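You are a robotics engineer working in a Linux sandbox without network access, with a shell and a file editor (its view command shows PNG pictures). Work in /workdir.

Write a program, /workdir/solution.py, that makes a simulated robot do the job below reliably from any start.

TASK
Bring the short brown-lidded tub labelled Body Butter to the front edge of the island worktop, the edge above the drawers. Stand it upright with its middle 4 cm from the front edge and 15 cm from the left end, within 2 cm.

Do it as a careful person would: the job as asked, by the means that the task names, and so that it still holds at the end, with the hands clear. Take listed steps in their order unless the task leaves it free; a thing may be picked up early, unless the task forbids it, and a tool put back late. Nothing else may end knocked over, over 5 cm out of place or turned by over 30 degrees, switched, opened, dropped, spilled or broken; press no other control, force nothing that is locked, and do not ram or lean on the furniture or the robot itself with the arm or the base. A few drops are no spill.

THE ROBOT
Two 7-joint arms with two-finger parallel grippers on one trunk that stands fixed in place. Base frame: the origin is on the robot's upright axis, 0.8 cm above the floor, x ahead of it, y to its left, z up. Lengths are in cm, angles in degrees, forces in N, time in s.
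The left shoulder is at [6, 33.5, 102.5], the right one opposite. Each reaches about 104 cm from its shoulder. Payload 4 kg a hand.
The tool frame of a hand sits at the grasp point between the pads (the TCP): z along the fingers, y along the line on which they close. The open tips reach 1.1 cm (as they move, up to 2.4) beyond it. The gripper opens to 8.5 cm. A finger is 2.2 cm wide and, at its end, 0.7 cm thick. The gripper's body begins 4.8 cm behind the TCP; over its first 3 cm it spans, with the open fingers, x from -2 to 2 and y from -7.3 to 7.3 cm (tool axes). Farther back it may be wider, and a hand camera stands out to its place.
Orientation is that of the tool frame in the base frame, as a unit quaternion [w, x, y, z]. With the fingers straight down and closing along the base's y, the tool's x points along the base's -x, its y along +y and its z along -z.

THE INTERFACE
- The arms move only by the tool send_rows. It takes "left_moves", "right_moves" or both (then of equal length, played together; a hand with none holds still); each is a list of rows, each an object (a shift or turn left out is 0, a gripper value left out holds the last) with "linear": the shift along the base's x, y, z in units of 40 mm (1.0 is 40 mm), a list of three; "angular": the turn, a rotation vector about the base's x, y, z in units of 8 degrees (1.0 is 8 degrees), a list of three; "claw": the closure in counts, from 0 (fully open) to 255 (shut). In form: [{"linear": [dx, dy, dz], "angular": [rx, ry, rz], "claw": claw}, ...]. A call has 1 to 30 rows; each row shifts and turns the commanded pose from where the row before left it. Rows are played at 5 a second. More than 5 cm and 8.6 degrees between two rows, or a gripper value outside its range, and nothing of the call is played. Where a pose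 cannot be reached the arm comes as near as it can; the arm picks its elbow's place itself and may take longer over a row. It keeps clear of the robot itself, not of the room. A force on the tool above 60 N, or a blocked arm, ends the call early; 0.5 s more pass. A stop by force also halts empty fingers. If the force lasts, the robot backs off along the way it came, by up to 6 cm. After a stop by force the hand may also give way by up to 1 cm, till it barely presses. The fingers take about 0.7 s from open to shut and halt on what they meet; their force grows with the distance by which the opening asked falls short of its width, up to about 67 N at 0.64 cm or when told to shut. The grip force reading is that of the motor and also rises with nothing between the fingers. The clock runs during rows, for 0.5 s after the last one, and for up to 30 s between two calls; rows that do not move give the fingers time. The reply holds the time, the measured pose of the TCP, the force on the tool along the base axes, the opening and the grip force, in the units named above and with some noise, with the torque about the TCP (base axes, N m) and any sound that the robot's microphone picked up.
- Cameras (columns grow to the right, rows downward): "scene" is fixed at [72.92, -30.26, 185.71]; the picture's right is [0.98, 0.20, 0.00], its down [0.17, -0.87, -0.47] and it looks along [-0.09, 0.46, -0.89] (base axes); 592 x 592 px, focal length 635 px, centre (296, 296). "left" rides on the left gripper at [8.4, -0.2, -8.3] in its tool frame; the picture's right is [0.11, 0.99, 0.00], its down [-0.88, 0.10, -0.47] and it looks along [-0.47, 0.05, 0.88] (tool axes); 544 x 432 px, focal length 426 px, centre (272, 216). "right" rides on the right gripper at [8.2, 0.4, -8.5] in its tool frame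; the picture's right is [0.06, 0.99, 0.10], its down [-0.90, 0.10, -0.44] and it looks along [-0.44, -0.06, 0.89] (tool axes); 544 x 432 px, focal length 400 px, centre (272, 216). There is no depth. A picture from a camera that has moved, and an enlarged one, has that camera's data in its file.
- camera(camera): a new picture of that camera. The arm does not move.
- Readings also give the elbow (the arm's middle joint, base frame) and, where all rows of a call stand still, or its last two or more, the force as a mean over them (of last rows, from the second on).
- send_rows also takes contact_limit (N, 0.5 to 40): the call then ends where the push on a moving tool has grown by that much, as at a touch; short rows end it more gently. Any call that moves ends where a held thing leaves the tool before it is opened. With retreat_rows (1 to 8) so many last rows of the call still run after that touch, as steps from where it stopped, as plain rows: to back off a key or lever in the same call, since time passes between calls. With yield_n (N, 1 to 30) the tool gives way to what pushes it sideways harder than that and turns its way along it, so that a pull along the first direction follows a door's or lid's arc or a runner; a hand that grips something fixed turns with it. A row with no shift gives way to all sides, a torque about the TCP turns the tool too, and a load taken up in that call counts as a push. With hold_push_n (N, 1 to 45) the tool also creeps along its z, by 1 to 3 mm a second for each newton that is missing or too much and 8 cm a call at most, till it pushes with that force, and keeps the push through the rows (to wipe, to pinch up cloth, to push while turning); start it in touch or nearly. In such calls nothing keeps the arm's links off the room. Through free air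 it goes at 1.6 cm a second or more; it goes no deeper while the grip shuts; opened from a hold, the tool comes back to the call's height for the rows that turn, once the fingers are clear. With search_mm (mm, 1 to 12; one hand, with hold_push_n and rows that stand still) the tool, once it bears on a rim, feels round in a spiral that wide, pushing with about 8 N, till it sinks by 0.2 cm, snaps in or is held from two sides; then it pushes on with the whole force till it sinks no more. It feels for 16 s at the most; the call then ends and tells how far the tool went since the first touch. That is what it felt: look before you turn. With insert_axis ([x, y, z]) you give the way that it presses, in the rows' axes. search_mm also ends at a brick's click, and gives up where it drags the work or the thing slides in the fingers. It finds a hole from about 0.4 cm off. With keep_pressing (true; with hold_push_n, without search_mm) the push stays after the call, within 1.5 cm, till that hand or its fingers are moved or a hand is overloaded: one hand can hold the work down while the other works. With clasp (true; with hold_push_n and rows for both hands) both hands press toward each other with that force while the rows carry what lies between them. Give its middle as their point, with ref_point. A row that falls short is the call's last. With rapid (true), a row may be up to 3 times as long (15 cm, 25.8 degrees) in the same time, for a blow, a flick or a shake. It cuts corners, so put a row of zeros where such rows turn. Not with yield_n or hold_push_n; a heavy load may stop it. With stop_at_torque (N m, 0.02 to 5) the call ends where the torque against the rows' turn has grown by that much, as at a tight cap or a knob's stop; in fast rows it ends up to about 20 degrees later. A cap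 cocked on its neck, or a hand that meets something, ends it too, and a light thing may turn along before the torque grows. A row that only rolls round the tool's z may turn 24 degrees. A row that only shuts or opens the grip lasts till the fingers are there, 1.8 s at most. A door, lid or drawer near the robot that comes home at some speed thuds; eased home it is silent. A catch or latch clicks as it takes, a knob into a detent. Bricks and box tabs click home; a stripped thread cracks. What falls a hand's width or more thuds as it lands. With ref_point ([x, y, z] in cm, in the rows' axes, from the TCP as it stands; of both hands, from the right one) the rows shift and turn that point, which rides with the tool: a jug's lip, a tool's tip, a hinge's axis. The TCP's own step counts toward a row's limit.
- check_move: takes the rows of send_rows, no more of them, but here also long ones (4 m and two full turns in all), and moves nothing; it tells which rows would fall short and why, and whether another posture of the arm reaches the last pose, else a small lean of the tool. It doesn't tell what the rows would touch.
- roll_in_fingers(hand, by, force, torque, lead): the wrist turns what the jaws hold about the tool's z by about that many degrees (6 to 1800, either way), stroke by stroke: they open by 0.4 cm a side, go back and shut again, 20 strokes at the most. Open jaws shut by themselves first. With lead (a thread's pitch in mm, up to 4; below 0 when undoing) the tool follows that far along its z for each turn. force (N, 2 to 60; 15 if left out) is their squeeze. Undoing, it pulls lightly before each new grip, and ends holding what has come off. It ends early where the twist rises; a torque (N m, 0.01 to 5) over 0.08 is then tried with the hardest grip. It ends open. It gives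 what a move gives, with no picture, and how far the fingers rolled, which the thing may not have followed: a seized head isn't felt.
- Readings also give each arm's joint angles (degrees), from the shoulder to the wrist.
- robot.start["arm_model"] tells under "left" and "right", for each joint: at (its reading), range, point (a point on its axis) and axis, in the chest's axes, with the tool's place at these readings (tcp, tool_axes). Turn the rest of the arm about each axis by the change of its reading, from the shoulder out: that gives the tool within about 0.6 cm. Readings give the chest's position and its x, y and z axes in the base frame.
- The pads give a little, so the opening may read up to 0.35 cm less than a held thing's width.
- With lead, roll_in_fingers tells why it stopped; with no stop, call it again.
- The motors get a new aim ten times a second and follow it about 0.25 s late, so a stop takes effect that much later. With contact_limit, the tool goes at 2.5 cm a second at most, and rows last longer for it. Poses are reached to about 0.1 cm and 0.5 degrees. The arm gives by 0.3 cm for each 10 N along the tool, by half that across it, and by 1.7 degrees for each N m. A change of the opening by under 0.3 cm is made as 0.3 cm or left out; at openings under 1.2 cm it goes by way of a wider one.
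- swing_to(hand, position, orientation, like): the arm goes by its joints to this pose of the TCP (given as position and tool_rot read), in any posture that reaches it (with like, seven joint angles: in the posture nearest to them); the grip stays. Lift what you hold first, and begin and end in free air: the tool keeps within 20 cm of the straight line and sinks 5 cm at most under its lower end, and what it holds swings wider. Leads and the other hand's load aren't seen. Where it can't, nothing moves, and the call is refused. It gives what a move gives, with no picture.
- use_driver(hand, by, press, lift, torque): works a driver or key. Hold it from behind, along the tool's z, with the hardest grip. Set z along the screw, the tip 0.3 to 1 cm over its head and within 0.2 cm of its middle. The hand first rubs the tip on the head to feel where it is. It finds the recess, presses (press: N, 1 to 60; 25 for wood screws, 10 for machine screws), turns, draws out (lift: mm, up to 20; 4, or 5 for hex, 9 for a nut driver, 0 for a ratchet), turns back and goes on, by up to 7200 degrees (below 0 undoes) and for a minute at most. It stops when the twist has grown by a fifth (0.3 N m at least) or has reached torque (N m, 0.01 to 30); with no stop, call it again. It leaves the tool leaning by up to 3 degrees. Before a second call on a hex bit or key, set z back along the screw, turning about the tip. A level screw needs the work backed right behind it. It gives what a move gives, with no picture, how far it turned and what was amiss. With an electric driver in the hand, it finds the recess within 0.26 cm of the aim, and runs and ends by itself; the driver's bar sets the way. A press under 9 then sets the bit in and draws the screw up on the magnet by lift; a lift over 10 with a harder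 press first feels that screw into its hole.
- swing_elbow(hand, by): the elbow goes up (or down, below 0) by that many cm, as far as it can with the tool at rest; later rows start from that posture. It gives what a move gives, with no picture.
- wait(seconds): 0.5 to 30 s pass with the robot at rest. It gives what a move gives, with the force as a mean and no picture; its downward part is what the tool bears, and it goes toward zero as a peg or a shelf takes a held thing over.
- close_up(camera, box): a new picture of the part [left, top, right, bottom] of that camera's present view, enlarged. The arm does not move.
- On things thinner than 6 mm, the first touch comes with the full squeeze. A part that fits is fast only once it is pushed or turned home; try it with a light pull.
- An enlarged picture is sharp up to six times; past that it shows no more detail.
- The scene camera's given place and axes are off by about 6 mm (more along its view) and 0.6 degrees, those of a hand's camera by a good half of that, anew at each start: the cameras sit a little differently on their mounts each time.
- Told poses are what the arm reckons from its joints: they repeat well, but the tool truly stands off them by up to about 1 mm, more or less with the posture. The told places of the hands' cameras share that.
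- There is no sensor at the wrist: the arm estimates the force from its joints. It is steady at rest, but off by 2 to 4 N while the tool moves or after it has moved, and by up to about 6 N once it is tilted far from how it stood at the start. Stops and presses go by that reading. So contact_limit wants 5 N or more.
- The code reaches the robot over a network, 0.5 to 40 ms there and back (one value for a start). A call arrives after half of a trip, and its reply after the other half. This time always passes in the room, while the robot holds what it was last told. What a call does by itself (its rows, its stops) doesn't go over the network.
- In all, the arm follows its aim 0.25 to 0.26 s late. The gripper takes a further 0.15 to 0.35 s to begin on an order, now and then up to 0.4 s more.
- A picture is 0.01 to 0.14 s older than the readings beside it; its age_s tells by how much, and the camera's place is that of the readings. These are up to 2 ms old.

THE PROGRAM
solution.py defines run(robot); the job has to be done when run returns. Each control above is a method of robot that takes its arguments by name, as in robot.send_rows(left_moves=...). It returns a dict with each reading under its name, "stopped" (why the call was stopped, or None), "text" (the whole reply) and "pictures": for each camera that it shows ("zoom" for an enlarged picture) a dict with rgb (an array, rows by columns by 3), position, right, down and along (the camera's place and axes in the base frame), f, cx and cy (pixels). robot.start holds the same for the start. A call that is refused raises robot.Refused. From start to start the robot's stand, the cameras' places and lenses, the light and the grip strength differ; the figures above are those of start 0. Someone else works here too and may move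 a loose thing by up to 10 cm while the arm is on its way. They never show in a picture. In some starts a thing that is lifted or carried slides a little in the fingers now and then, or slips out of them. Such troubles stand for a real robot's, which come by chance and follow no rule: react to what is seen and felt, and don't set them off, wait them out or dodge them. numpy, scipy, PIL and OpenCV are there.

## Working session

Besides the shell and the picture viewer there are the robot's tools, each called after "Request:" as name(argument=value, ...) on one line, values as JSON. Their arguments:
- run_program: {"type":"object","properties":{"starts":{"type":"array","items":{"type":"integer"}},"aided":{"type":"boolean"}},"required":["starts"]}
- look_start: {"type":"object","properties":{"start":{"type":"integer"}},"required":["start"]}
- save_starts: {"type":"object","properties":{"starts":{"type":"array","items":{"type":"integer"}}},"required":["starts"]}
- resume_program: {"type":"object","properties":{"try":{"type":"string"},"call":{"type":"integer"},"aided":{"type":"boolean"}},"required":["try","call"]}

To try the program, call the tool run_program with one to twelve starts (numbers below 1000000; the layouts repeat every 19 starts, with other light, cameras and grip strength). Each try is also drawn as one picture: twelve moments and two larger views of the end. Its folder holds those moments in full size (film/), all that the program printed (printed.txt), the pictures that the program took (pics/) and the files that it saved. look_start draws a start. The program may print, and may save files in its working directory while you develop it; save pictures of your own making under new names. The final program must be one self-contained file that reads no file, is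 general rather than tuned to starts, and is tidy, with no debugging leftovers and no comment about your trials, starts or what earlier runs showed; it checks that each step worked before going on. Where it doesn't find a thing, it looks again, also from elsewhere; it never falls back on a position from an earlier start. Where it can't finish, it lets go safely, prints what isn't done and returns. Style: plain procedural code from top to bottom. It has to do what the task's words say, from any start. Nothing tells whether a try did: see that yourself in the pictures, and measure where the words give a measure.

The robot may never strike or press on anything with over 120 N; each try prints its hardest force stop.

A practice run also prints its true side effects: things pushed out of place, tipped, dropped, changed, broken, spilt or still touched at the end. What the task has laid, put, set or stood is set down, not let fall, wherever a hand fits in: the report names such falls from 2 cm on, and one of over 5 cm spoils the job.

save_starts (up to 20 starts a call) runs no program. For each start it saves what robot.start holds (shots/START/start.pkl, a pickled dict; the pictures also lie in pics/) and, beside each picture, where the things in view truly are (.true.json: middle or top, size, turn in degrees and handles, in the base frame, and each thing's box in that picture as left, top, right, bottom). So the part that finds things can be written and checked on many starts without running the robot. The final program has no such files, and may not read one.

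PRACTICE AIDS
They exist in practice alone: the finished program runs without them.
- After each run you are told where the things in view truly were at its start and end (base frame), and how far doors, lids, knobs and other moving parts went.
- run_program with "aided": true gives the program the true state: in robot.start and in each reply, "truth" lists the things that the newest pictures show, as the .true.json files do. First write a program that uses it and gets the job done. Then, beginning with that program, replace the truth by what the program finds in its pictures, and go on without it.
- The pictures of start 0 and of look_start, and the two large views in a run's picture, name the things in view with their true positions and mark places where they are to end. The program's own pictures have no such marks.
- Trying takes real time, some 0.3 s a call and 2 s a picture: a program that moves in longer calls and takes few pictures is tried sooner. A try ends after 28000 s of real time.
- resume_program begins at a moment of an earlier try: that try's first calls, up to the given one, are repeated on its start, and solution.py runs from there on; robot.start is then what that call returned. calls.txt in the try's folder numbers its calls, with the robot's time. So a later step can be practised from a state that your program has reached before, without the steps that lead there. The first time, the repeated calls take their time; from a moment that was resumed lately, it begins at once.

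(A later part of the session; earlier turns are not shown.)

```bash
cd /workdir && wc -l dev/main.py && sed -n 1,330p dev/main.py
```

```text
503 dev/main.py
"""Stand the Body Butter tub near the front left corner of the island worktop.

The right hand measures the corner and the tub with its camera, takes the tub
from a slant, carries it low over the worktop and sets it down by touch.
Lengths are in cm and angles in degrees, in the base frame.
"""
import cv2
import numpy as np
from scipy.ndimage import gaussian_filter1d, map_coordinates
from scipy.spatial.transform import Rotation

FROM_FRONT = 4.0
FROM_LEFT = 15.0
TOLERANCE = 2.0
CLOSE_ENOUGH = 0.8        # a tub farther from the goal than this is set again
ATTEMPTS = 10

USUAL_WORKTOP_HEIGHT = 90.0   # first guesses, to aim the camera that measures them
USUAL_LABEL_RADIUS = 2.2
LID_PER_LABEL = 1.62      # the lid's diameter over that of its white label

GRIP_DEPTH = 0.8          # TCP below the label: the pads lie flat on the lid's rim
GRIP_FORCE = 25.0
# Share of the turn toward the arm's line, and tilt from straight down, by growing reach.
GRIP_SLANTS = ((0, 55), (0, 62), (0.5, 62), (1, 62), (1, 68))
# Headings off straight in from the front edge; the next is taken when one is blocked.
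SWERVES = (-5, 10, -25, -40)
CARRY_HEIGHT = 2.5
FULL_OPENING = 8.5

RIGHT_SHOULDER = np.array([6.0, -33.5, 102.5])
LEFT_HAND_ASIDE = np.array([35.0, 41.0, 118.0])
UP = np.array([0.0, 0.0, 1.0])


# ---------------------------------------------------------------- geometry

def level(heading):
    """Horizontal unit vector, or vectors, at a heading."""
    angle = np.radians(heading)
    return np.stack([np.cos(angle), np.sin(angle), np.zeros_like(angle)], axis=-1)


def slant(heading, tilt):
    """Tool rotation with the jaws level, the camera on top and the fingers tilted ahead."""
    z = level(heading) * np.sin(np.radians(tilt)) - UP * np.cos(np.radians(tilt))
    y = level(heading - 90)
    return Rotation.from_matrix(np.column_stack([np.cross(y, z), y, z]))


def ahead_of(rotation):
    """The level direction in which a slanted tool points."""
    return np.cross(UP, rotation.apply([0, 1, 0]))


def rays(picture, pixels):
    """Sight lines through pixels, each scaled so that it sinks by 1."""
    u = (pixels[:, :1] + 0.5 - picture["cx"]) / picture["f"]
    v = (pixels[:, 1:] + 0.5 - picture["cy"]) / picture["f"]
    lines = picture["along"] + u * picture["right"] + v * picture["down"]
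    return lines / np.maximum(-lines[:, 2:], 1e-3)


def sample(picture, channel, points):
    """A channel's values where points in the room appear; NaN outside the picture."""
    offsets = points - picture["position"]
    scale = picture["f"] / np.maximum(offsets @ picture["along"], 1e-6)
    columns = picture["cx"] - 0.5 + scale * (offsets @ picture["right"])
    rows = picture["cy"] - 0.5 + scale * (offsets @ picture["down"])
    return map_coordinates(channel, [rows, columns], order=1, cval=np.nan)


def fit_circle(points):
    """Middle, radius and relative roughness of a level circle, outliers left out."""
    keep = np.ones(len(points), bool)
    for _ in range(3):
        xy = points[keep, :2]
        x, y, rest = np.linalg.lstsq(np.c_[2 * xy, np.ones(len(xy))], (xy ** 2).sum(1), rcond=None)[0]
        radius = np.sqrt(max(rest + x * x + y * y, 1e-12))
        errors = np.abs(np.hypot(points[:, 0] - x, points[:, 1] - y) - radius)
        keep = errors <= 3 * np.median(errors) + 1e-9
    return np.array([x, y, -1.0]), radius, np.percentile(errors, 80) / radius


def fit_line(x, y, valid):
    """Slope and offset of the nearly flat line that most points share, or None."""
    slopes, offsets = np.meshgrid(np.linspace(-0.12, 0.12, 49), np.linspace(-2.5, 2.5, 51))
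    near = valid & (np.abs(slopes.reshape(-1, 1) * x + offsets.reshape(-1, 1) - y) < 0.2)
    keep = near[near.sum(1).argmax()]
    return np.polyfit(x[keep], y[keep], 1) if keep.mean() > 0.35 else None


# ---------------------------------------------------------------- pictures

def log_light(channel):
    """Smoothed log brightness, so that contrasts don't depend on the exposure."""
    return np.log(cv2.GaussianBlur(channel.astype(np.float32), (0, 0), 0.9) + 8)


def ringed_disc(picture, channels, ray, size):
    """If brown surrounds this light disc: a score and the disc's exact ray and size."""
    spokes = level(np.arange(0.0, 360.0, 5.0))
    radii = np.linspace(1.3, 0.75, 111)
    points = picture["position"] + ray + size * radii[:, None, None] * spokes
    colours = np.stack([sample(picture, channel, points) for channel in channels], axis=-1)
    seen = np.isfinite(colours).all(axis=(0, 2))
    if seen.mean() < 0.3:
        return None
    colours, spokes = colours[:, seen], spokes[seen]
    colours = colours / np.median(colours[radii < 0.88], axis=(0, 1))
    red, green, blue = np.median(colours[radii > 1.15], axis=0).T
    brown = (blue < 0.62) & (red > 1.25 * blue) & (red > 1.12 * green) & (red < 2.6 * green)
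    if brown.mean() < 0.55:
        return None
    envelope = np.maximum.accumulate(colours[:, brown, 2], axis=0)      # leaves out the print
    edge = radii[gaussian_filter1d(envelope, 4, axis=0, order=1).argmax(axis=0)]
    ray, size, roughness = fit_circle(ray + size * edge[:, None] * spokes[brown])
    return (brown.sum() * (1 - 10 * roughness), ray, size) if roughness < 0.05 else None


def see_label(picture):
    """Find the round white label on the brown lid.

    Gives (eye, reach), or None: the label's middle is eye + reach * its radius.
    """
    channels = cv2.split(cv2.GaussianBlur(picture["rgb"].astype(np.float32), (0, 0), 0.7) + 1)
    last_pixel = np.array(channels[2].shape[::-1]) - 1
    eye = np.array(picture["position"])
    best_score, best = 0.0, None
    for threshold in np.geomspace(30, 225, 14):
        mask = (channels[2] > threshold).astype(np.uint8)
        for contour in cv2.findContours(mask, cv2.RETR_LIST, cv2.CHAIN_APPROX_NONE)[0]:
            outline = contour[:, 0]
            outline = outline[((outline > 0) & (outline < last_pixel)).all(axis=1)]
            if len(outline) < 35:
                continue
            ray, size, roughness = fit_circle(rays(picture, outline))
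            disc = ringed_disc(picture, channels, ray, size) if roughness < 0.08 else None
            if disc is None:
                continue
            score, ray, size = disc
            middle = eye + ray * USUAL_LABEL_RADIUS / size
            at_hand = np.linalg.norm(middle - RIGHT_SHOULDER) < 115
            if score > best_score and at_hand and -15 < middle[2] - USUAL_WORKTOP_HEIGHT < 25:
                best_score, best = score, (eye, ray / size)
    return best


def roughly_see_corner(picture, paleness, near, span, leg):
    """The pale right-angled corner that points at the robot, in the plane of `near`."""
    cell = 0.5
    ticks = np.arange(-span, span + leg, cell)
    cells = int(leg / cell)
    best_score, best = 0.55, None
    for heading in np.arange(-90.0, 0.0, 1.5):
        grid = near + ticks[:, None, None] * level(heading) + ticks[:, None] * level(heading + 90)
        plan = sample(picture, paleness, grid)
        edges = []
        for axis in (0, 1):
            rise = np.nan_to_num(np.roll(plan, -2, 1 - axis) - np.roll(plan, 2, 1 - axis))
            total = np.cumsum(np.tanh(rise / 0.6), axis)
            edges.append((np.roll(total, -cells, axis) - total)[2:-cells, 2:-cells] / cells)
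        scores = np.minimum(*edges) + 0.2 * np.maximum(*edges)
        i, j = np.unravel_index(scores.argmax(), scores.shape)
        if scores[i, j] > best_score:
            best_score, best = scores[i, j], (grid[i + 2, j + 2], heading)
    return best


def see_corner(picture, near, span, leg):
    """The worktop's corner in the plane of `near` and its front edge's heading, or None.

    It is sought within `span` of `near`, from `leg` cm of each of its edges.
    """
    paleness = log_light(picture["rgb"]) @ [-2.5, 2.0, 1.5]     # high on stone, low on wood
    rough = roughly_see_corner(picture, paleness, near, span, leg)
    if rough is None:
        return None
    corner, heading = rough
    stations = np.arange(2.5, leg, 0.25)
    across = np.arange(-2.5, 2.5, 0.05)
    for _ in range(2):
        along, inward = level(heading), level(heading + 90)
        lines = []
        for way, normal in ((along, inward), (inward, along)):
            strip = sample(picture, paleness, corner + stations[:, None, None] * way + across[:, None] * normal)
            rise = np.nan_to_num(gaussian_filter1d(strip, 4, axis=1, order=1, mode="nearest"))
            lines.append(fit_line(stations, across[rise.argmax(axis=1)], rise.max(axis=1) > 0.015))
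        front, end = lines
        if front is None or end is None:
            return None
        corner = corner + front[1] * inward + end[1] * along
        heading += np.degrees(front[0] - end[0]) / 2
    return corner, heading


def see_camera_error(picture, position, rotation, opening):
    """How far the hand's camera sits off its told place (tool axes), or None.

    The outline of the dark open pads, whose place is known, is fitted to the picture.
    """
    light = log_light(picture["rgb"].max(axis=2))
    half = opening / 2
    pad = np.array([[(-1.1, half, z), (0, -1, 0)] for z in np.linspace(-1.2, 0.5, 6)]
                   + [[(x, half, 1.1), (0, -1, 0)] for x in np.linspace(-0.6, 0.7, 6)]
                   + [[(1.1, half + y, 1.1), (0, 0, 1)] for y in np.linspace(0.1, 0.5, 4)])
    both = np.concatenate([pad, pad * [1, -1, 1]])
    points, outward = both[:, 0], both[:, 1]
    axes = rotation.as_matrix().T
    error = np.zeros(3)
    for span, count, margin in ((1.8, 31, 0.15), (0.3, 21, 0.05)):
        ticks = np.linspace(-span, span, count)
        trials = error + np.stack(np.meshgrid(ticks, ticks, ticks), axis=-1).reshape(-1, 1, 3)
        outside = sample(picture, light, position + (points + margin * outward - trials) @ axes)
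        inside = sample(picture, light, position + (points - margin * outward - trials) @ axes)
        scores = np.tanh(np.nan_to_num(outside - inside) / 0.6).mean(axis=1)
        error = trials[scores.argmax(), 0]
    return error if scores.max() > 0.3 else None


# ---------------------------------------------------------------- the hand
# `state` holds the newest readings and the camera's error.

def tool_pose(state):
    w, x, y, z = state["right_tool_rot"]
    return np.array(state["right_position"]), Rotation.from_quat([x, y, z, w])


def straight_rows(shift, turn, step):
    count = int(np.ceil(max(np.linalg.norm(shift) / step, np.linalg.norm(turn) / 8, 1)))
    return [{"linear": (shift / count / 4).tolist(), "angular": (turn / count / 8).tolist()}] * count


def rows_to(state, position, rotation, step):
    here, facing = tool_pose(state)
    return straight_rows(position - here, (rotation * facing.inv()).as_rotvec(degrees=True), step)


def move(robot, state, position, rotation, step=3.0, **options):
    """Move the right hand in a straight line and let it settle; tell whether it got there."""
    rows = rows_to(state, position, rotation, step) + [{"linear": [0, 0, 0]}] * 2
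    for first in range(0, len(rows), 30):
        state.update(robot.send_rows(right_moves=rows[first:first + 30], **options))
        if state["stopped"]:
            return False
    return np.linalg.norm(tool_pose(state)[0] - position) < 0.5


def set_opening(robot, state, opening):
    claw = round(255 * (1 - min(opening / FULL_OPENING, 1)))
    state.update(robot.send_rows(right_moves=[{"claw": claw}, {"claw": claw}]))


def holds(state, width):
    return state["right_grasp_force"] > 5 and abs(state["right_grip_width"] - width) < 0.45


def hand_picture(robot, state):
    """A new picture from the right hand, with the camera's place corrected."""
    picture = dict(robot.camera(camera="right")["pictures"]["right"])
    picture["position"] = picture["position"] + tool_pose(state)[1].apply(state["camera_error"])
    return picture


def scene_picture(robot):
    return robot.camera(camera="scene")["pictures"]["scene"]


def look_from(robot, state, position, rotation):
    """Go to a place in free air and take a picture there."""
    move(robot, state, position, rotation)
    if state["stopped"]:
        raise RuntimeError(f"the arm met something on its way ({state['stopped']})")
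    return hand_picture(robot, state)


def label_middle(picture, radius=USUAL_LABEL_RADIUS):
    sight = see_label(picture)
    return None if sight is None else sight[0] + sight[1] * radius


# ---------------------------------------------------------------- the steps

def put_left_hand_aside(robot, state):
    shift = LEFT_HAND_ASIDE - state["left_position"]
    state.update(robot.send_rows(left_moves=straight_rows(shift, np.zeros(3), 3.0)))
    if state["stopped"]:
        raise RuntimeError("the left hand could not make room")


def find_corner(robot, state):
    """The corner, roughly: by the scene camera, else by the hand from several places."""
    ahead = np.array([55.0, 0.0, USUAL_WORKTOP_HEIGHT])
    found = see_corner(scene_picture(robot), ahead, 45, 25)
    for aside in (0, 15, -15):
        if found is None:
            picture = look_from(robot, state, ahead + [-10, aside, 28], slant(20, 30))
            found = see_corner(picture, ahead, 45, 15)
    if found is None:
        raise RuntimeError("the worktop's corner was not found")
    return found


def calibrate_camera(robot, state, corner, heading):
    """Find the camera's error from the fingertips, seen against the light worktop."""
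    for along, inward in ((22, 12), (26, 16), (18, 10)):
        spot = corner + along * level(heading) + inward * level(heading + 90) + 22 * UP
        picture = look_from(robot, state, spot, slant(heading + 80, 50))
        error = see_camera_error(picture, *tool_pose(state), state["right_grip_width"])
        if error is not None:
            state["camera_error"] = error
            return
    print("The fingertips were not made out; the camera's told place is used.")


def measure_corner(robot, state, corner, heading):
    """The corner's place and height, from two views straight down along the front edge."""
    along, inward = level(heading), level(heading + 90)
    for height, tilt, turn in ((24, 24, 90), (26, 20, 70), (20, 28, 60)):
        eyes, lines, headings = [], [], []
        for station in (3, 15):
            spot = corner + station * along - 2 * inward + height * UP
            picture = look_from(robot, state, spot, slant(heading + turn, tilt))
            found = see_corner(picture, corner, 10, 16)
            if found is not None:
                eye = picture["position"]
                eyes.append(eye)
                lines.append(found[0] - eye)
                headings.append(found[1])
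        if len(eyes) < 2:
```

```bash
cd /workdir && sed -n 330,800p dev/main.py
```

```text
        if len(eyes) < 2:
            continue
        lengths = np.linalg.lstsq(np.c_[lines[0], -lines[1]], eyes[1] - eyes[0], rcond=None)[0]
        first, second = np.array(eyes) + lengths[:, None] * lines
        agree = np.linalg.norm(first - second) < 0.6 and abs(headings[0] - headings[1]) < 2
        if agree and np.linalg.norm(first - corner) < 8:
            return (first + second) / 2, np.mean(headings)
    raise RuntimeError("the worktop's corner could not be measured")


def find_tub(robot, state, corner, heading):
    """The label's middle, roughly: by the scene camera, else by the hand from several places."""
    label = label_middle(scene_picture(robot))
    for along, inward, turn, tilt in ((25, 5, 65, 60), (12, -5, 85, 45), (40, 0, 75, 55), (25, 10, 75, 75)):
        if label is None:
            spot = corner + along * level(heading) + inward * level(heading + 90) + 24 * UP
            label = label_middle(look_from(robot, state, spot, slant(heading + turn, tilt)))
    if label is None:
        raise RuntimeError("the tub was not found standing on the worktop")
    return label


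def grip_rotation(robot, state, label, wanted):
    """A slant at the wanted heading; flatter and more in line with the arm if reach demands."""
    x, y, _ = label - RIGHT_SHOULDER
    in_line = np.degrees(np.arctan2(y, x))
    for share, tilt in GRIP_SLANTS:
        heading = wanted + share * (in_line - wanted)
        rotation = slant(heading, tilt)
        rows = rows_to(state, label + level(heading), rotation, 4.5)
        if "fall short" not in robot.check_move(right_moves=rows)["text"]:
            break
    return rotation


def close_in(robot, state, label, heading):
    """Come up to the tub, above its height, and measure it from two distances.

    Gives the label's middle, its radius and the tool's rotation, or None if the
    tub is lost from sight. Views that disagree mean that it was moved meanwhile.
    """
    for _ in range(4):
        rotation = grip_rotation(robot, state, label, heading)
        far = see_label(look_from(robot, state, label - 13 * ahead_of(rotation) + 14 * UP, rotation))
        if far is None:
            return None
        aimed, label = label, far[0] + far[1] * USUAL_LABEL_RADIUS
        if np.linalg.norm(label - aimed) > 4:
            continue
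        rotation = grip_rotation(robot, state, label, heading)
        near = see_label(look_from(robot, state, label - 5 * ahead_of(rotation) + 3 * UP, rotation))
        if near is None:
            continue
        baseline, closer = near[0] - far[0], far[1] - near[1]
        radius = baseline @ closer / (closer @ closer)
        if np.linalg.norm(baseline - radius * closer) < 0.5 and abs(radius / USUAL_LABEL_RADIUS - 1) < 0.12:
            return near[0] + near[1] * radius, radius, rotation
        label = near[0] + near[1] * USUAL_LABEL_RADIUS
    return None


def off_centre(robot, state, radius):
    """How far the tub is seen off its place between the pads; zero if the label is hidden."""
    seen = label_middle(hand_picture(robot, state), radius)
    return np.zeros(3) if seen is None else seen - GRIP_DEPTH * UP - tool_pose(state)[0]


def take_tub(robot, state, radius):
    """Squeeze the lid's rim step by step; tell whether the tub is held.

    The rim overhangs, so fingers that closed on the body under it would prise the lid off.
    """
    if np.linalg.norm(off_centre(robot, state, radius)) > 0.9:
        return False
    width = 2 * radius * LID_PER_LABEL
    for squeeze in (0.1, 0.45, 0.8, 1.15):
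        set_opening(robot, state, width - squeeze)
        if state["right_grasp_force"] > GRIP_FORCE or state["right_grip_width"] < width - 0.45:
            break
    return holds(state, width)


def carry_tub(robot, state, goal, radius, rotation):
    """Lift the tub and bring it over the goal in stages; stop short if it slides or slips."""
    width = state["right_grip_width"]
    target = tool_pose(state)[0] + CARRY_HEIGHT * UP
    for step in [0.8] + [1.5] * 7:
        if not move(robot, state, target, rotation, step) or not holds(state, width):
            return
        slide = off_centre(robot, state, radius)
        here = tool_pose(state)[0]
        way = (goal - here - slide)[:2]
        distance = np.linalg.norm(way)
        if np.linalg.norm(slide) > 1.3 or distance < 0.3:
            return
        target[:2] = here[:2] + way * min(1, 15 / distance)


def set_down(robot, state, rotation, grip_height):
    """Lower the held tub until the worktop bears it; an early touch is felt for again."""
    for _ in range(4):
        x, y, before = tool_pose(state)[0]
        move(robot, state, np.array([x, y, grip_height - 2.5]), rotation, step=0.3, contact_limit=6)
        after = tool_pose(state)[0][2]
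        if after < grip_height + 0.4 or before - after < 0.25 or state["right_grasp_force"] < 5:
            return


def let_go(robot, state, rotation):
    """Open the fingers and raise them clear of the tub."""
    set_opening(robot, state, FULL_OPENING)
    if state["right_grip_width"] < FULL_OPENING - 0.3:
        state.update(robot.wait(seconds=1.5))
    if state["right_grip_width"] < FULL_OPENING - 0.3:
        raise RuntimeError("the fingers did not open")
    move(robot, state, tool_pose(state)[0] - 2 * ahead_of(rotation) + 4 * UP, rotation, step=1.0)


def draw_back(robot, state):
    position, rotation = tool_pose(state)
    move(robot, state, position - 10 * ahead_of(rotation) + 12 * UP, rotation)


def shift_tub(robot, state, goal, label, radius, rotation):
    """One go at taking, carrying and setting down; tell whether the way in was free."""
    grip = label - GRIP_DEPTH * UP
    try:
        free = move(robot, state, grip, rotation, step=1.0, contact_limit=8)
        if free and take_tub(robot, state, radius):
            carry_tub(robot, state, goal, radius, rotation)
    finally:
        if state["right_grasp_force"] > 5 and tool_pose(state)[0][2] > grip[2] + 0.3:
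            set_down(robot, state, rotation, grip[2])
        let_go(robot, state, rotation)
    return free


def bring_tub(robot, state):
    """Do the job; give the tub's distance from the goal, seen with the hand drawn back."""
    put_left_hand_aside(robot, state)
    corner, heading = find_corner(robot, state)
    calibrate_camera(robot, state, corner, heading)
    corner, heading = measure_corner(robot, state, corner, heading)
    goal = corner + FROM_LEFT * level(heading) + FROM_FRONT * level(heading + 90)
    print("Goal:", goal.round(1))

    label, blocked = None, 0
    for attempt in range(ATTEMPTS):
        if label is None:
            label = find_tub(robot, state, corner, heading)
        found = close_in(robot, state, label, heading + 90 + SWERVES[blocked % len(SWERVES)])
        if found is None:
            label = None
            continue
        label, radius, rotation = found
        placed = np.linalg.norm((label - goal)[:2]) < CLOSE_ENOUGH
        if not placed:
            blocked = 0 if shift_tub(robot, state, goal, label, radius, rotation) else blocked + 1
        draw_back(robot, state)
        label = label_middle(hand_picture(robot, state), radius)
        if label is not None and (placed or attempt == ATTEMPTS - 1):
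            miss = np.linalg.norm((label - goal)[:2])
            if miss < TOLERANCE:
                return miss
    raise RuntimeError(f"{ATTEMPTS} attempts did not get it there")


def run(robot):
    state = dict(robot.start, camera_error=np.zeros(3))
    try:
        miss = bring_tub(robot, state)
        print(f"Done: the tub stands upright, {miss:.1f} cm from its goal.")
    except (RuntimeError, robot.Refused) as trouble:
        print(f"Not done, the tub is not seen standing at its goal: {trouble}.")
```

```bash
cd /workdir && cp dev/main.py solution.py && python -c "import ast;ast.parse(open('solution.py').read())" && grep -n "open(\|truth\|import" solution.py; cat dev/wrap.py | head -80
```

```text
7:import cv2
8:import numpy as np
9:from scipy.ndimage import gaussian_filter1d, map_coordinates
10:from scipy.spatial.transform import Rotation

_run=run
def run(robot):
    import pickle
    T={t['name']:t for t in robot.start.get('truth',[])}; ev=[]; hist=[]
    class W:
        start=robot.start; Refused=robot.Refused
        def __getattr__(s,n):
            def f(**k):
                r=getattr(robot,n)(**k)
                for t in r.pop('truth',[]):
                    o=T.get(t['name']); T[t['name']]=t
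                    if o and 'centre' in o and np.linalg.norm(np.subtract(o['centre'],t['centre']))>.8 and ('take_tub' not in G or t['name'] not in('lid','body butter jar')): ev.append((t['name'],len(hist),o['centre'],t['centre']))
                if r.get('heard'): ev.append(r['heard'])
                j=T.get('lid',{})
                hist.append((n,{a:b for a,b in k.items() if 'moves' not in a},r.get('clock'),r.get('right_position'),r.get('right_wrist_force'),r.get('right_grip_width'),r.get('right_grasp_force'),r.get('heard'),(r['stopped'] or '')[:90],j.get('centre'),j.get('tilt'),r.get('right_joint angles') or r['text'][:60]))
                return r
            return f
    G={}
    for name in ('measure_corner','close_in','take_tub','see_camera_error','carry_tub','set_down','find_tub'):
        def mk(name,fn):
            def g(*a,**k):
                o=fn(*a,**k); G.setdefault(name,[]).append(o); hist.append(('==',name,str(o)[:80])); return o
            return g
        globals()[name]=mk(name,globals()[name])
    import builtins; globals()['print']=lambda *a: None if str(a[0]).startswith(('Goal','Done')) else builtins.print(*a)
    try: _run(W())
    finally: open('hist.txt','w').write('\n'.join(' '.join(str(x) for x in h if x not in (None,'',{})) for h in hist))
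    c,h=G['measure_corner'][0]
    s=f"{ev or ''} takes {[int(x) for x in G['take_tub']]}"
    if 'electric hot plate' in T:
        hp=T['electric hot plate']; y=np.clip(h,hp['yaw']-.5,hp['yaw']+.5)
        g=np.array(hp['centre'])-11.2*level(y)-37.7*level(y+90); g[2]=hp['foot_top_z'][0]+.05
        A=np.array([level(y),level(y+90),UP])
        s+=f" FINAL {(A@(T['lid']['centre']-g)).round(2)[:2]}"
    print(s)
```

Request:
run_program(starts=[1007,1008,1009,1010,1011,1012,1013,1014,1015,1016,1017,1019])

```text
start 1007: the program ran to its end; ended at 49 s after 41 calls; force stops 0; side effects: none; picture: runs/013_start1007/film.png
truly, at the start (base frame, cm): 
truly, at the end (base frame, cm): body butter jar middle [59.9, 4.5, 92.6], turned -50.0 degrees; lid middle [59.9, 4.5, 95.0], turned -50.0 degrees
truly, parts that move: hot plate dial turns from 0 (shut) to 165 (open) degrees: 0 at the start, 0 to 0 on the way, 0 at the end
Goal: [60.2  4.6 90.1]
Done: the tub stands upright, 0.0 cm from its goal.

start 1008: the program ran to its end; ended at 51 s after 44 calls; force stops 0; side effects: none; picture: runs/013_start1008/film.png
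truly, at the start (base frame, cm): 
truly, at the end (base frame, cm): body butter jar middle [63.0, 9.3, 92.7], turned -40.0 degrees; lid middle [63.0, 9.3, 95.1], turned -40.0 degrees
truly, parts that move: hot plate dial turns from 0 (shut) to 165 (open) degrees: 0 at the start, 0 to 0 on the way, 0 at the end; scale power button slides from 0 (shut) to 2 (open) mm: -0 at the start, -0 to -0 on the way, -0 at the end
Goal: [63.2  9.4 90.3]
Done: the tub stands upright, 0.1 cm from its goal.

start 1009: the program ran to its end; ended at 52 s after 42 calls; force stops 0; side effects: none; picture: runs/013_start1009/film.png
truly, at the start (base frame, cm): body butter jar middle [88.2, 3.4, 93.3], turned -40.0 degrees
truly, at the end (base frame, cm): body butter jar middle [54.6, 6.8, 93.3], turned -40.0 degrees; lid middle [54.6, 6.8, 95.6], turned -40.0 degrees
truly, parts that move: hot plate dial turns from 0 (shut) to 165 (open) degrees: 0 at the start, 0 to 0 on the way, 0 at the end; scale power button slides from 0 (shut) to 2 (open) mm: -0 at the start, -0 to -0 on the way, -0 at the end
Goal: [54.5  6.7 90.9]
Done: the tub stands upright, 0.2 cm from its goal.

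start 1010: the program ran to its end; ended at 54 s after 41 calls; force stops 0; side effects: none; picture: runs/013_start1010/film.png
truly, at the start (base frame, cm): body butter jar middle [86.2, -9.4, 94.1], turned -40.0 degrees
truly, at the end (base frame, cm): body butter jar middle [55.5, -0.9, 94.1], turned -39.0 degrees; lid middle [55.5, -0.9, 96.5], turned -39.0 degrees
truly, parts that move: hot plate dial turns from 0 (shut) to 165 (open) degrees: 0 at the start, 0 to 0 on the way, 0 at the end
Goal: [55.5 -1.  91.7]
Done: the tub stands upright, 0.2 cm from its goal.

start 1011: the program ran to its end; ended at 48 s after 41 calls; force stops 0; side effects: none; picture: runs/013_start1011/film.png
truly, at the start (base frame, cm): body butter jar middle [90.9, 1.6, 92.6], turned -50.0 degrees
truly, at the end (base frame, cm): body butter jar middle [59.4, 4.3, 92.6], turned -50.0 degrees; lid middle [59.4, 4.3, 95.0], turned -50.0 degrees
truly, parts that move: hot plate dial turns from 0 (shut) to 165 (open) degrees: 0 at the start, 0 to 0 on the way, 0 at the end
Goal: [59.5  4.3 90.3]
Done: the tub stands upright, 0.2 cm from its goal.

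start 1012: the program ran to its end; ended at 50 s after 41 calls; force stops 0; side effects: none; picture: runs/013_start1012/film.png
truly, at the start (base frame, cm): body butter jar middle [87.3, -0.5, 92.7], turned -44.0 degrees
truly, at the end (base frame, cm): body butter jar middle [53.9, 4.7, 92.7], turned -44.0 degrees; lid middle [53.9, 4.7, 95.1], turned -44.0 degrees
truly, parts that move: hot plate dial turns from 0 (shut) to 165 (open) degrees: 0 at the start, 0 to 0 on the way, 0 at the end; scale power button slides from 0 (shut) to 2 (open) mm: -0 at the start, -0 to -0 on the way, -0 at the end
Goal: [53.9  4.7 90.5]
Done: the tub stands upright, 0.1 cm from its goal.

start 1013: the program ran to its end; ended at 51 s after 43 calls; force stops 0; side effects: none; picture: runs/013_start1013/film.png
truly, at the start (base frame, cm): 
truly, at the end (base frame, cm): body butter jar middle [59.9, 13.9, 92.9], turned -41.0 degrees; lid middle [59.9, 13.9, 95.3], turned -41.0 degrees
truly, parts that move: hot plate dial turns from 0 (shut) to 165 (open) degrees: 0 at the start, 0 to 0 on the way, 0 at the end
Goal: [60.  13.9 90.5]
Done: the tub stands upright, 0.1 cm from its goal.

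start 1014: the program ran to its end; ended at 52 s after 41 calls; force stops 0; side effects: none; picture: runs/013_start1014/film.png
truly, at the start (base frame, cm): 
truly, at the end (base frame, cm): body butter jar middle [55.4, 2.5, 93.8], turned -32.0 degrees; lid middle [55.4, 2.5, 96.2], turned -32.0 degrees
truly, parts that move: hot plate dial turns from 0 (shut) to 165 (open) degrees: 0 at the start, 0 to 0 on the way, 0 at the end; scale power button slides from 0 (shut) to 2 (open) mm: -0 at the start, -0 to -0 on the way, -0 at the end; scale tare button slides from 0 (shut) to 2 (open) mm: -0 at the start, -0 to -0 on the way, -0 at the end
Goal: [55.6  2.5 91.5]
Done: the tub stands upright, 0.1 cm from its goal.

start 1015: the program ran to its end; ended at 53 s after 42 calls; force stops 0; side effects: none; picture: runs/013_start1015/film.png
truly, at the start (base frame, cm): body butter jar middle [86.9, 3.1, 92.7], turned -46.0 degrees
truly, at the end (base frame, cm): body butter jar middle [54.5, 8.5, 92.7], turned -45.0 degrees; lid middle [54.5, 8.5, 95.1], turned -45.0 degrees
truly, parts that move: hot plate dial turns from 0 (shut) to 165 (open) degrees: 0 at the start, 0 to 0 on the way, 0 at the end; scale power button slides from 0 (shut) to 2 (open) mm: -0 at the start, -0 to -0 on the way, -0 at the end; scale tare button slides from 0 (shut) to 2 (open) mm: -0 at the start, -0 to -0 on the way, -0 at the end
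Goal: [54.6  8.6 90.1]
Done: the tub stands upright, 0.1 cm from its goal.

start 1016: the program ran to its end; ended at 53 s after 42 calls; force stops 0; side effects: none; picture: runs/013_start1016/film.png
truly, at the start (base frame, cm): body butter jar middle [86.6, 3.3, 92.6], turned -53.0 degrees
truly, at the end (base frame, cm): body butter jar middle [53.4, 7.6, 92.6], turned -53.0 degrees; lid middle [53.4, 7.6, 94.9], turned -53.0 degrees
truly, parts that move: hot plate dial turns from 0 (shut) to 165 (open) degrees: 0 at the start, 0 to 0 on the way, 0 at the end; scale power button slides from 0 (shut) to 2 (open) mm: -0 at the start, -0 to -0 on the way, -0 at the end; scale tare button slides from 0 (shut) to 2 (open) mm: -0 at the start, -0 to -0 on the way, -0 at the end
Goal: [53.3  7.7 90.2]
Done: the tub stands upright, 0.3 cm from its goal.

start 1017: the program ran to its end; ended at 54 s after 41 calls; force stops 0; side effects: none; picture: runs/013_start1017/film.png
truly, at the start (base frame, cm): body butter jar middle [87.7, -1.1, 93.1], turned -53.0 degrees
truly, at the end (base frame, cm): body butter jar middle [57.2, 6.4, 93.1], turned -53.0 degrees; lid middle [57.2, 6.4, 95.5], turned -53.0 degrees
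truly, parts that move: hot plate dial turns from 0 (shut) to 165 (open) degrees: 0 at the start, 0 to 0 on the way, 0 at the end
Goal: [57.2  6.4 90.5]
Done: the tub stands upright, 0.3 cm from its goal.

start 1019: the program ran to its end; ended at 47 s after 41 calls; force stops 0; side effects: none; picture: runs/013_start1019/film.png
truly, at the start (base frame, cm): 
truly, at the end (base frame, cm): body butter jar middle [59.5, 9.2, 93.9], turned -33.0 degrees; lid middle [59.5, 9.2, 96.3], turned -33.0 degrees
truly, parts that move: hot plate dial turns from 0 (shut) to 165 (open) degrees: 0 at the start, 0 to 0 on the way, 0 at the end
Goal: [59.6  9.2 91.4]
Done: the tub stands upright, 0.2 cm from its goal.
```

View /workdir/runs/013_start1019/film.png

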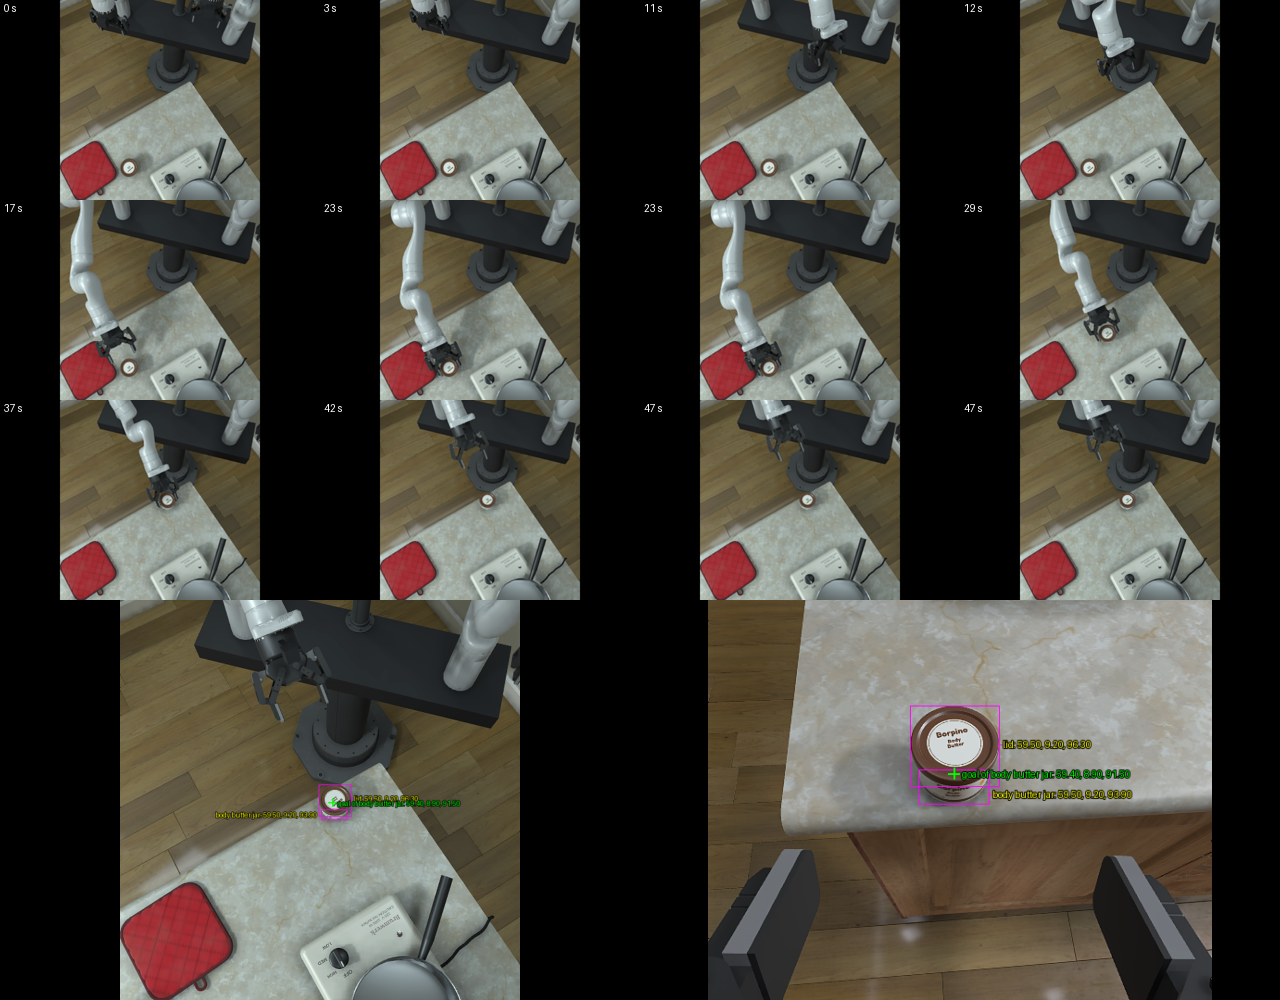

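Request:
run_program(starts=[1018,1020,1021,1022,1023,1024,1025,48213,377401,590122,731009,902345])

```text
start 1018: the program ran to its end; ended at 50 s after 42 calls; force stops 0; side effects: none; picture: runs/014_start1018/film.png
truly, at the start (base frame, cm): body butter jar middle [90.9, -6.2, 92.8], turned -50.0 degrees
truly, at the end (base frame, cm): body butter jar middle [58.3, 0.3, 92.8], turned -50.0 degrees; lid middle [58.3, 0.3, 95.1], turned -50.0 degrees
truly, parts that move: hot plate dial turns from 0 (shut) to 165 (open) degrees: 0 at the start, 0 to 0 on the way, 0 at the end
Goal: [58.3  0.2 90.2]
Done: the tub stands upright, 0.2 cm from its goal.

start 1020: the program ran to its end; ended at 49 s after 41 calls; force stops 0; side effects: none; picture: runs/014_start1020/film.png
truly, at the start (base frame, cm): body butter jar middle [94.7, -4.4, 94.4], turned -29.0 degrees
truly, at the end (base frame, cm): body butter jar middle [64.0, 2.0, 94.4], turned -29.0 degrees; lid middle [64.0, 2.0, 96.8], turned -29.0 degrees
truly, parts that move: hot plate dial turns from 0 (shut) to 165 (open) degrees: 0 at the start, 0 to 0 on the way, 0 at the end; scale power button slides from 0 (shut) to 2 (open) mm: -0 at the start, -0 to -0 on the way, -0 at the end
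Goal: [64.  2. 92.]
Done: the tub stands upright, 0.1 cm from its goal.

start 1021: the program ran to its end; ended at 47 s after 41 calls; force stops 0; side effects: none; picture: runs/014_start1021/film.png
truly, at the start (base frame, cm): body butter jar middle [90.5, 7.7, 93.1], turned -22.0 degrees
truly, at the end (base frame, cm): body butter jar middle [58.6, 11.8, 93.1], turned -22.0 degrees; lid middle [58.6, 11.8, 95.5], turned -22.0 degrees
truly, parts that move: hot plate dial turns from 0 (shut) to 165 (open) degrees: 0 at the start, 0 to 0 on the way, 0 at the end
Goal: [58.7 11.8 90.3]
Done: the tub stands upright, 0.2 cm from its goal.

start 1022: the program ran to its end; ended at 54 s after 42 calls; force stops 0; side effects: none; picture: runs/014_start1022/film.png
truly, at the start (base frame, cm): 
truly, at the end (base frame, cm): body butter jar middle [59.2, 9.1, 93.5], turned -57.0 degrees; lid middle [59.2, 9.1, 95.9], turned -57.0 degrees
truly, parts that move: hot plate dial turns from 0 (shut) to 165 (open) degrees: 0 at the start, 0 to 0 on the way, 0 at the end
Goal: [59.2  9.1 90.9]
Done: the tub stands upright, 0.3 cm from its goal.

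start 1023: the program ran to its end; ended at 50 s after 41 calls; force stops 0; side effects: none; picture: runs/014_start1023/film.png
truly, at the start (base frame, cm): body butter jar middle [94.5, -8.0, 94.0], turned -61.0 degrees
truly, at the end (base frame, cm): body butter jar middle [63.9, -0.2, 94.0], turned -61.0 degrees; lid middle [63.9, -0.2, 96.4], turned -61.0 degrees
truly, parts that move: hot plate dial turns from 0 (shut) to 165 (open) degrees: 0 at the start, 0 to 0 on the way, 0 at the end; scale tare button slides from 0 (shut) to 2 (open) mm: -0 at the start, -0 to -0 on the way, -0 at the end
Goal: [64.  -0.2 91.7]
Done: the tub stands upright, 0.1 cm from its goal.

start 1024: the program ran to its end; ended at 52 s after 41 calls; force stops 0; side effects: none; picture: runs/014_start1024/film.png
truly, at the start (base frame, cm): 
truly, at the end (base frame, cm): body butter jar middle [58.0, 12.6, 93.9], turned -35.0 degrees; lid middle [58.0, 12.6, 96.3], turned -35.0 degrees
truly, parts that move: hot plate dial turns from 0 (shut) to 165 (open) degrees: 0 at the start, 0 to 0 on the way, 0 at the end; scale power button slides from 0 (shut) to 2 (open) mm: -0 at the start, -0 to -0 on the way, -0 at the end
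Goal: [57.9 12.6 91.3]
Done: the tub stands upright, 0.1 cm from its goal.

start 1025: the program ran to its end; ended at 53 s after 42 calls; force stops 0; side effects: none; picture: runs/014_start1025/film.png
truly, at the start (base frame, cm): body butter jar middle [88.6, 7.7, 93.5], turned -34.0 degrees
truly, at the end (base frame, cm): body butter jar middle [55.7, 10.9, 93.5], turned -34.0 degrees; lid middle [55.7, 10.9, 95.9], turned -34.0 degrees
truly, parts that move: hot plate dial turns from 0 (shut) to 165 (open) degrees: 0 at the start, 0 to 0 on the way, 0 at the end
Goal: [55.9 10.8 91.1]
Done: the tub stands upright, 0.1 cm from its goal.

start 48213: the program ran to its end; ended at 52 s after 41 calls; force stops 0; side effects: none; picture: runs/014_start48213/film.png
truly, at the start (base frame, cm): 
truly, at the end (base frame, cm): body butter jar middle [57.5, 6.3, 93.1], turned -53.0 degrees; lid middle [57.5, 6.3, 95.5], turned -53.0 degrees
truly, parts that move: hot plate dial turns from 0 (shut) to 165 (open) degrees: 0 at the start, 0 to 0 on the way, 0 at the end; scale power button slides from 0 (shut) to 2 (open) mm: -0 at the start, -0 to -0 on the way, -0 at the end
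Goal: [57.5  6.3 90.8]
Done: the tub stands upright, 0.2 cm from its goal.

start 377401: the program ran to its end; ended at 47 s after 41 calls; force stops 0; side effects: none; picture: runs/014_start377401/film.png
truly, at the start (base frame, cm): body butter jar middle [90.9, 1.6, 92.6], turned -50.0 degrees
truly, at the end (base frame, cm): body butter jar middle [59.8, 4.2, 92.6], turned -50.0 degrees; lid middle [59.8, 4.2, 95.0], turned -50.0 degrees
truly, parts that move: hot plate dial turns from 0 (shut) to 165 (open) degrees: 0 at the start, 0 to 0 on the way, 0 at the end; scale power button slides from 0 (shut) to 2 (open) mm: -0 at the start, -0 to -0 on the way, -0 at the end
Goal: [59.8  4.2 90.1]
Done: the tub stands upright, 0.2 cm from its goal.

start 590122: the program ran to its end; ended at 49 s after 44 calls; force stops 0; side effects: none; picture: runs/014_start590122/film.png
truly, at the start (base frame, cm): 
truly, at the end (base frame, cm): body butter jar middle [63.2, 9.2, 92.7], turned -40.0 degrees; lid middle [63.2, 9.2, 95.1], turned -40.0 degrees
truly, parts that move: hot plate dial turns from 0 (shut) to 165 (open) degrees: 0 at the start, 0 to 0 on the way, 0 at the end; scale power button slides from 0 (shut) to 2 (open) mm: -0 at the start, -0 to -0 on the way, -0 at the end
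Goal: [63.2  9.3 90.4]
Done: the tub stands upright, 0.2 cm from its goal.

start 731009: the program ran to its end; ended at 53 s after 41 calls; force stops 0; side effects: none; picture: runs/014_start731009/film.png
truly, at the start (base frame, cm): body butter jar middle [86.2, -9.4, 94.1], turned -40.0 degrees
truly, at the end (base frame, cm): body butter jar middle [55.4, -0.8, 94.1], turned -40.0 degrees; lid middle [55.4, -0.8, 96.5], turned -40.0 degrees
truly, parts that move: hot plate dial turns from 0 (shut) to 165 (open) degrees: 0 at the start, 0 to 0 on the way, 0 at the end
Goal: [55.5 -0.8 91.7]
Done: the tub stands upright, 0.1 cm from its goal.

start 902345: the program ran to its end; ended at 50 s after 41 calls; force stops 0; side effects: none; picture: runs/014_start902345/film.png
truly, at the start (base frame, cm): body butter jar middle [94.5, -8.0, 94.0], turned -61.0 degrees
truly, at the end (base frame, cm): body butter jar middle [63.7, -0.4, 94.0], turned -61.0 degrees; lid middle [63.7, -0.4, 96.4], turned -61.0 degrees
truly, parts that move: hot plate dial turns from 0 (shut) to 165 (open) degrees: 0 at the start, 0 to 0 on the way, 0 at the end; scale tare button slides from 0 (shut) to 2 (open) mm: -0 at the start, -0 to -0 on the way, -0 at the end
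Goal: [63.6 -0.4 91.4]
Done: the tub stands upright, 0.1 cm from its goal.
```

```bash
cd /workdir && python - <<'E'
import glob
from PIL import Image, ImageDraw
for b in ('013','014'):
    ds=sorted(glob.glob(f'runs/{b}_start*'),key=lambda d:int(d.split('start')[1]))
    M=Image.new('RGB',(3*560,4*260))
    for i,d in enumerate(ds):
        im=Image.open(d+'/film.png').convert('RGB').crop((700,630,1260,890))
        ImageDraw.Draw(im).text((12,4),d.split('_')[1],fill=(255,0,0))
        M.paste(im,((i%3)*560,(i//3)*260))
    M.save(f'dev/ends_{b}.png')
E
cut -c1-170 runs/013_start1008/calls.txt; for d in runs/013_* runs/014_*; do echo $d $(grep -c check_move $d/calls.txt) $(grep -c send_rows $d/calls.txt) $(grep -ci "thud\|click" $d/calls.txt); done; cmp solution.py dev/main.py && echo same
```

```text
1 3.0 s send_rows
2 3.0 s camera
3 7.8 s send_rows
4 7.8 s camera
5 10.5 s send_rows
6 10.6 s camera
7 12.6 s send_rows
8 12.6 s camera
9 12.7 s camera
10 12.8 s check_move
11 12.8 s check_move
12 15.8 s send_rows
13 15.8 s camera
14 15.9 s check_move
15 16.0 s check_move
16 17.9 s send_rows
17 17.9 s camera
18 21.8 s send_rows
19 21.8 s camera
20 23.2 s send_rows
21 24.2 s send_rows
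22 25.5 s send_rows
23 26.4 s send_rows
24 28.2 s send_rows
25 28.2 s camera
26 31.5 s send_rows
27 31.5 s camera
28 34.8 s send_rows
29 34.8 s camera
30 36.2 s send_rows
31 36.2 s camera
32 39.2 s send_rows
33 40.5 s send_rows
34 42.5 s send_rows
35 44.6 s send_rows
36 44.6 s camera
37 44.8 s check_move
38 46.3 s send_rows
39 46.3 s camera
40 46.4 s check_move
41 48.4 s send_rows
42 48.4 s camera
43 50.6 s send_rows
44 50.6 s camera
runs/013_start1007 4 21 0
runs/013_start1008 6 22 0
runs/013_start1009 4 22 0
runs/013_start1010 4 21 0
runs/013_start1011 4 21 0
runs/013_start1012 4 21 0
runs/013_start1013 6 21 0
runs/013_start1014 4 21 0
runs/013_start1015 4 22 0
runs/013_start1016 4 22 0
runs/013_start1017 4 21 0
runs/013_start1019 4 21 0
runs/014_start1018 4 22 0
runs/014_start1020 4 21 0
runs/014_start1021 4 21 0
runs/014_start1022 4 22 0
runs/014_start1023 4 21 0
runs/014_start1024 4 21 0
runs/014_start1025 4 22 0
runs/014_start377401 4 21 0
runs/014_start48213 4 21 0
runs/014_start590122 6 22 0
runs/014_start731009 4 21 0
runs/014_start902345 4 21 0
same
```

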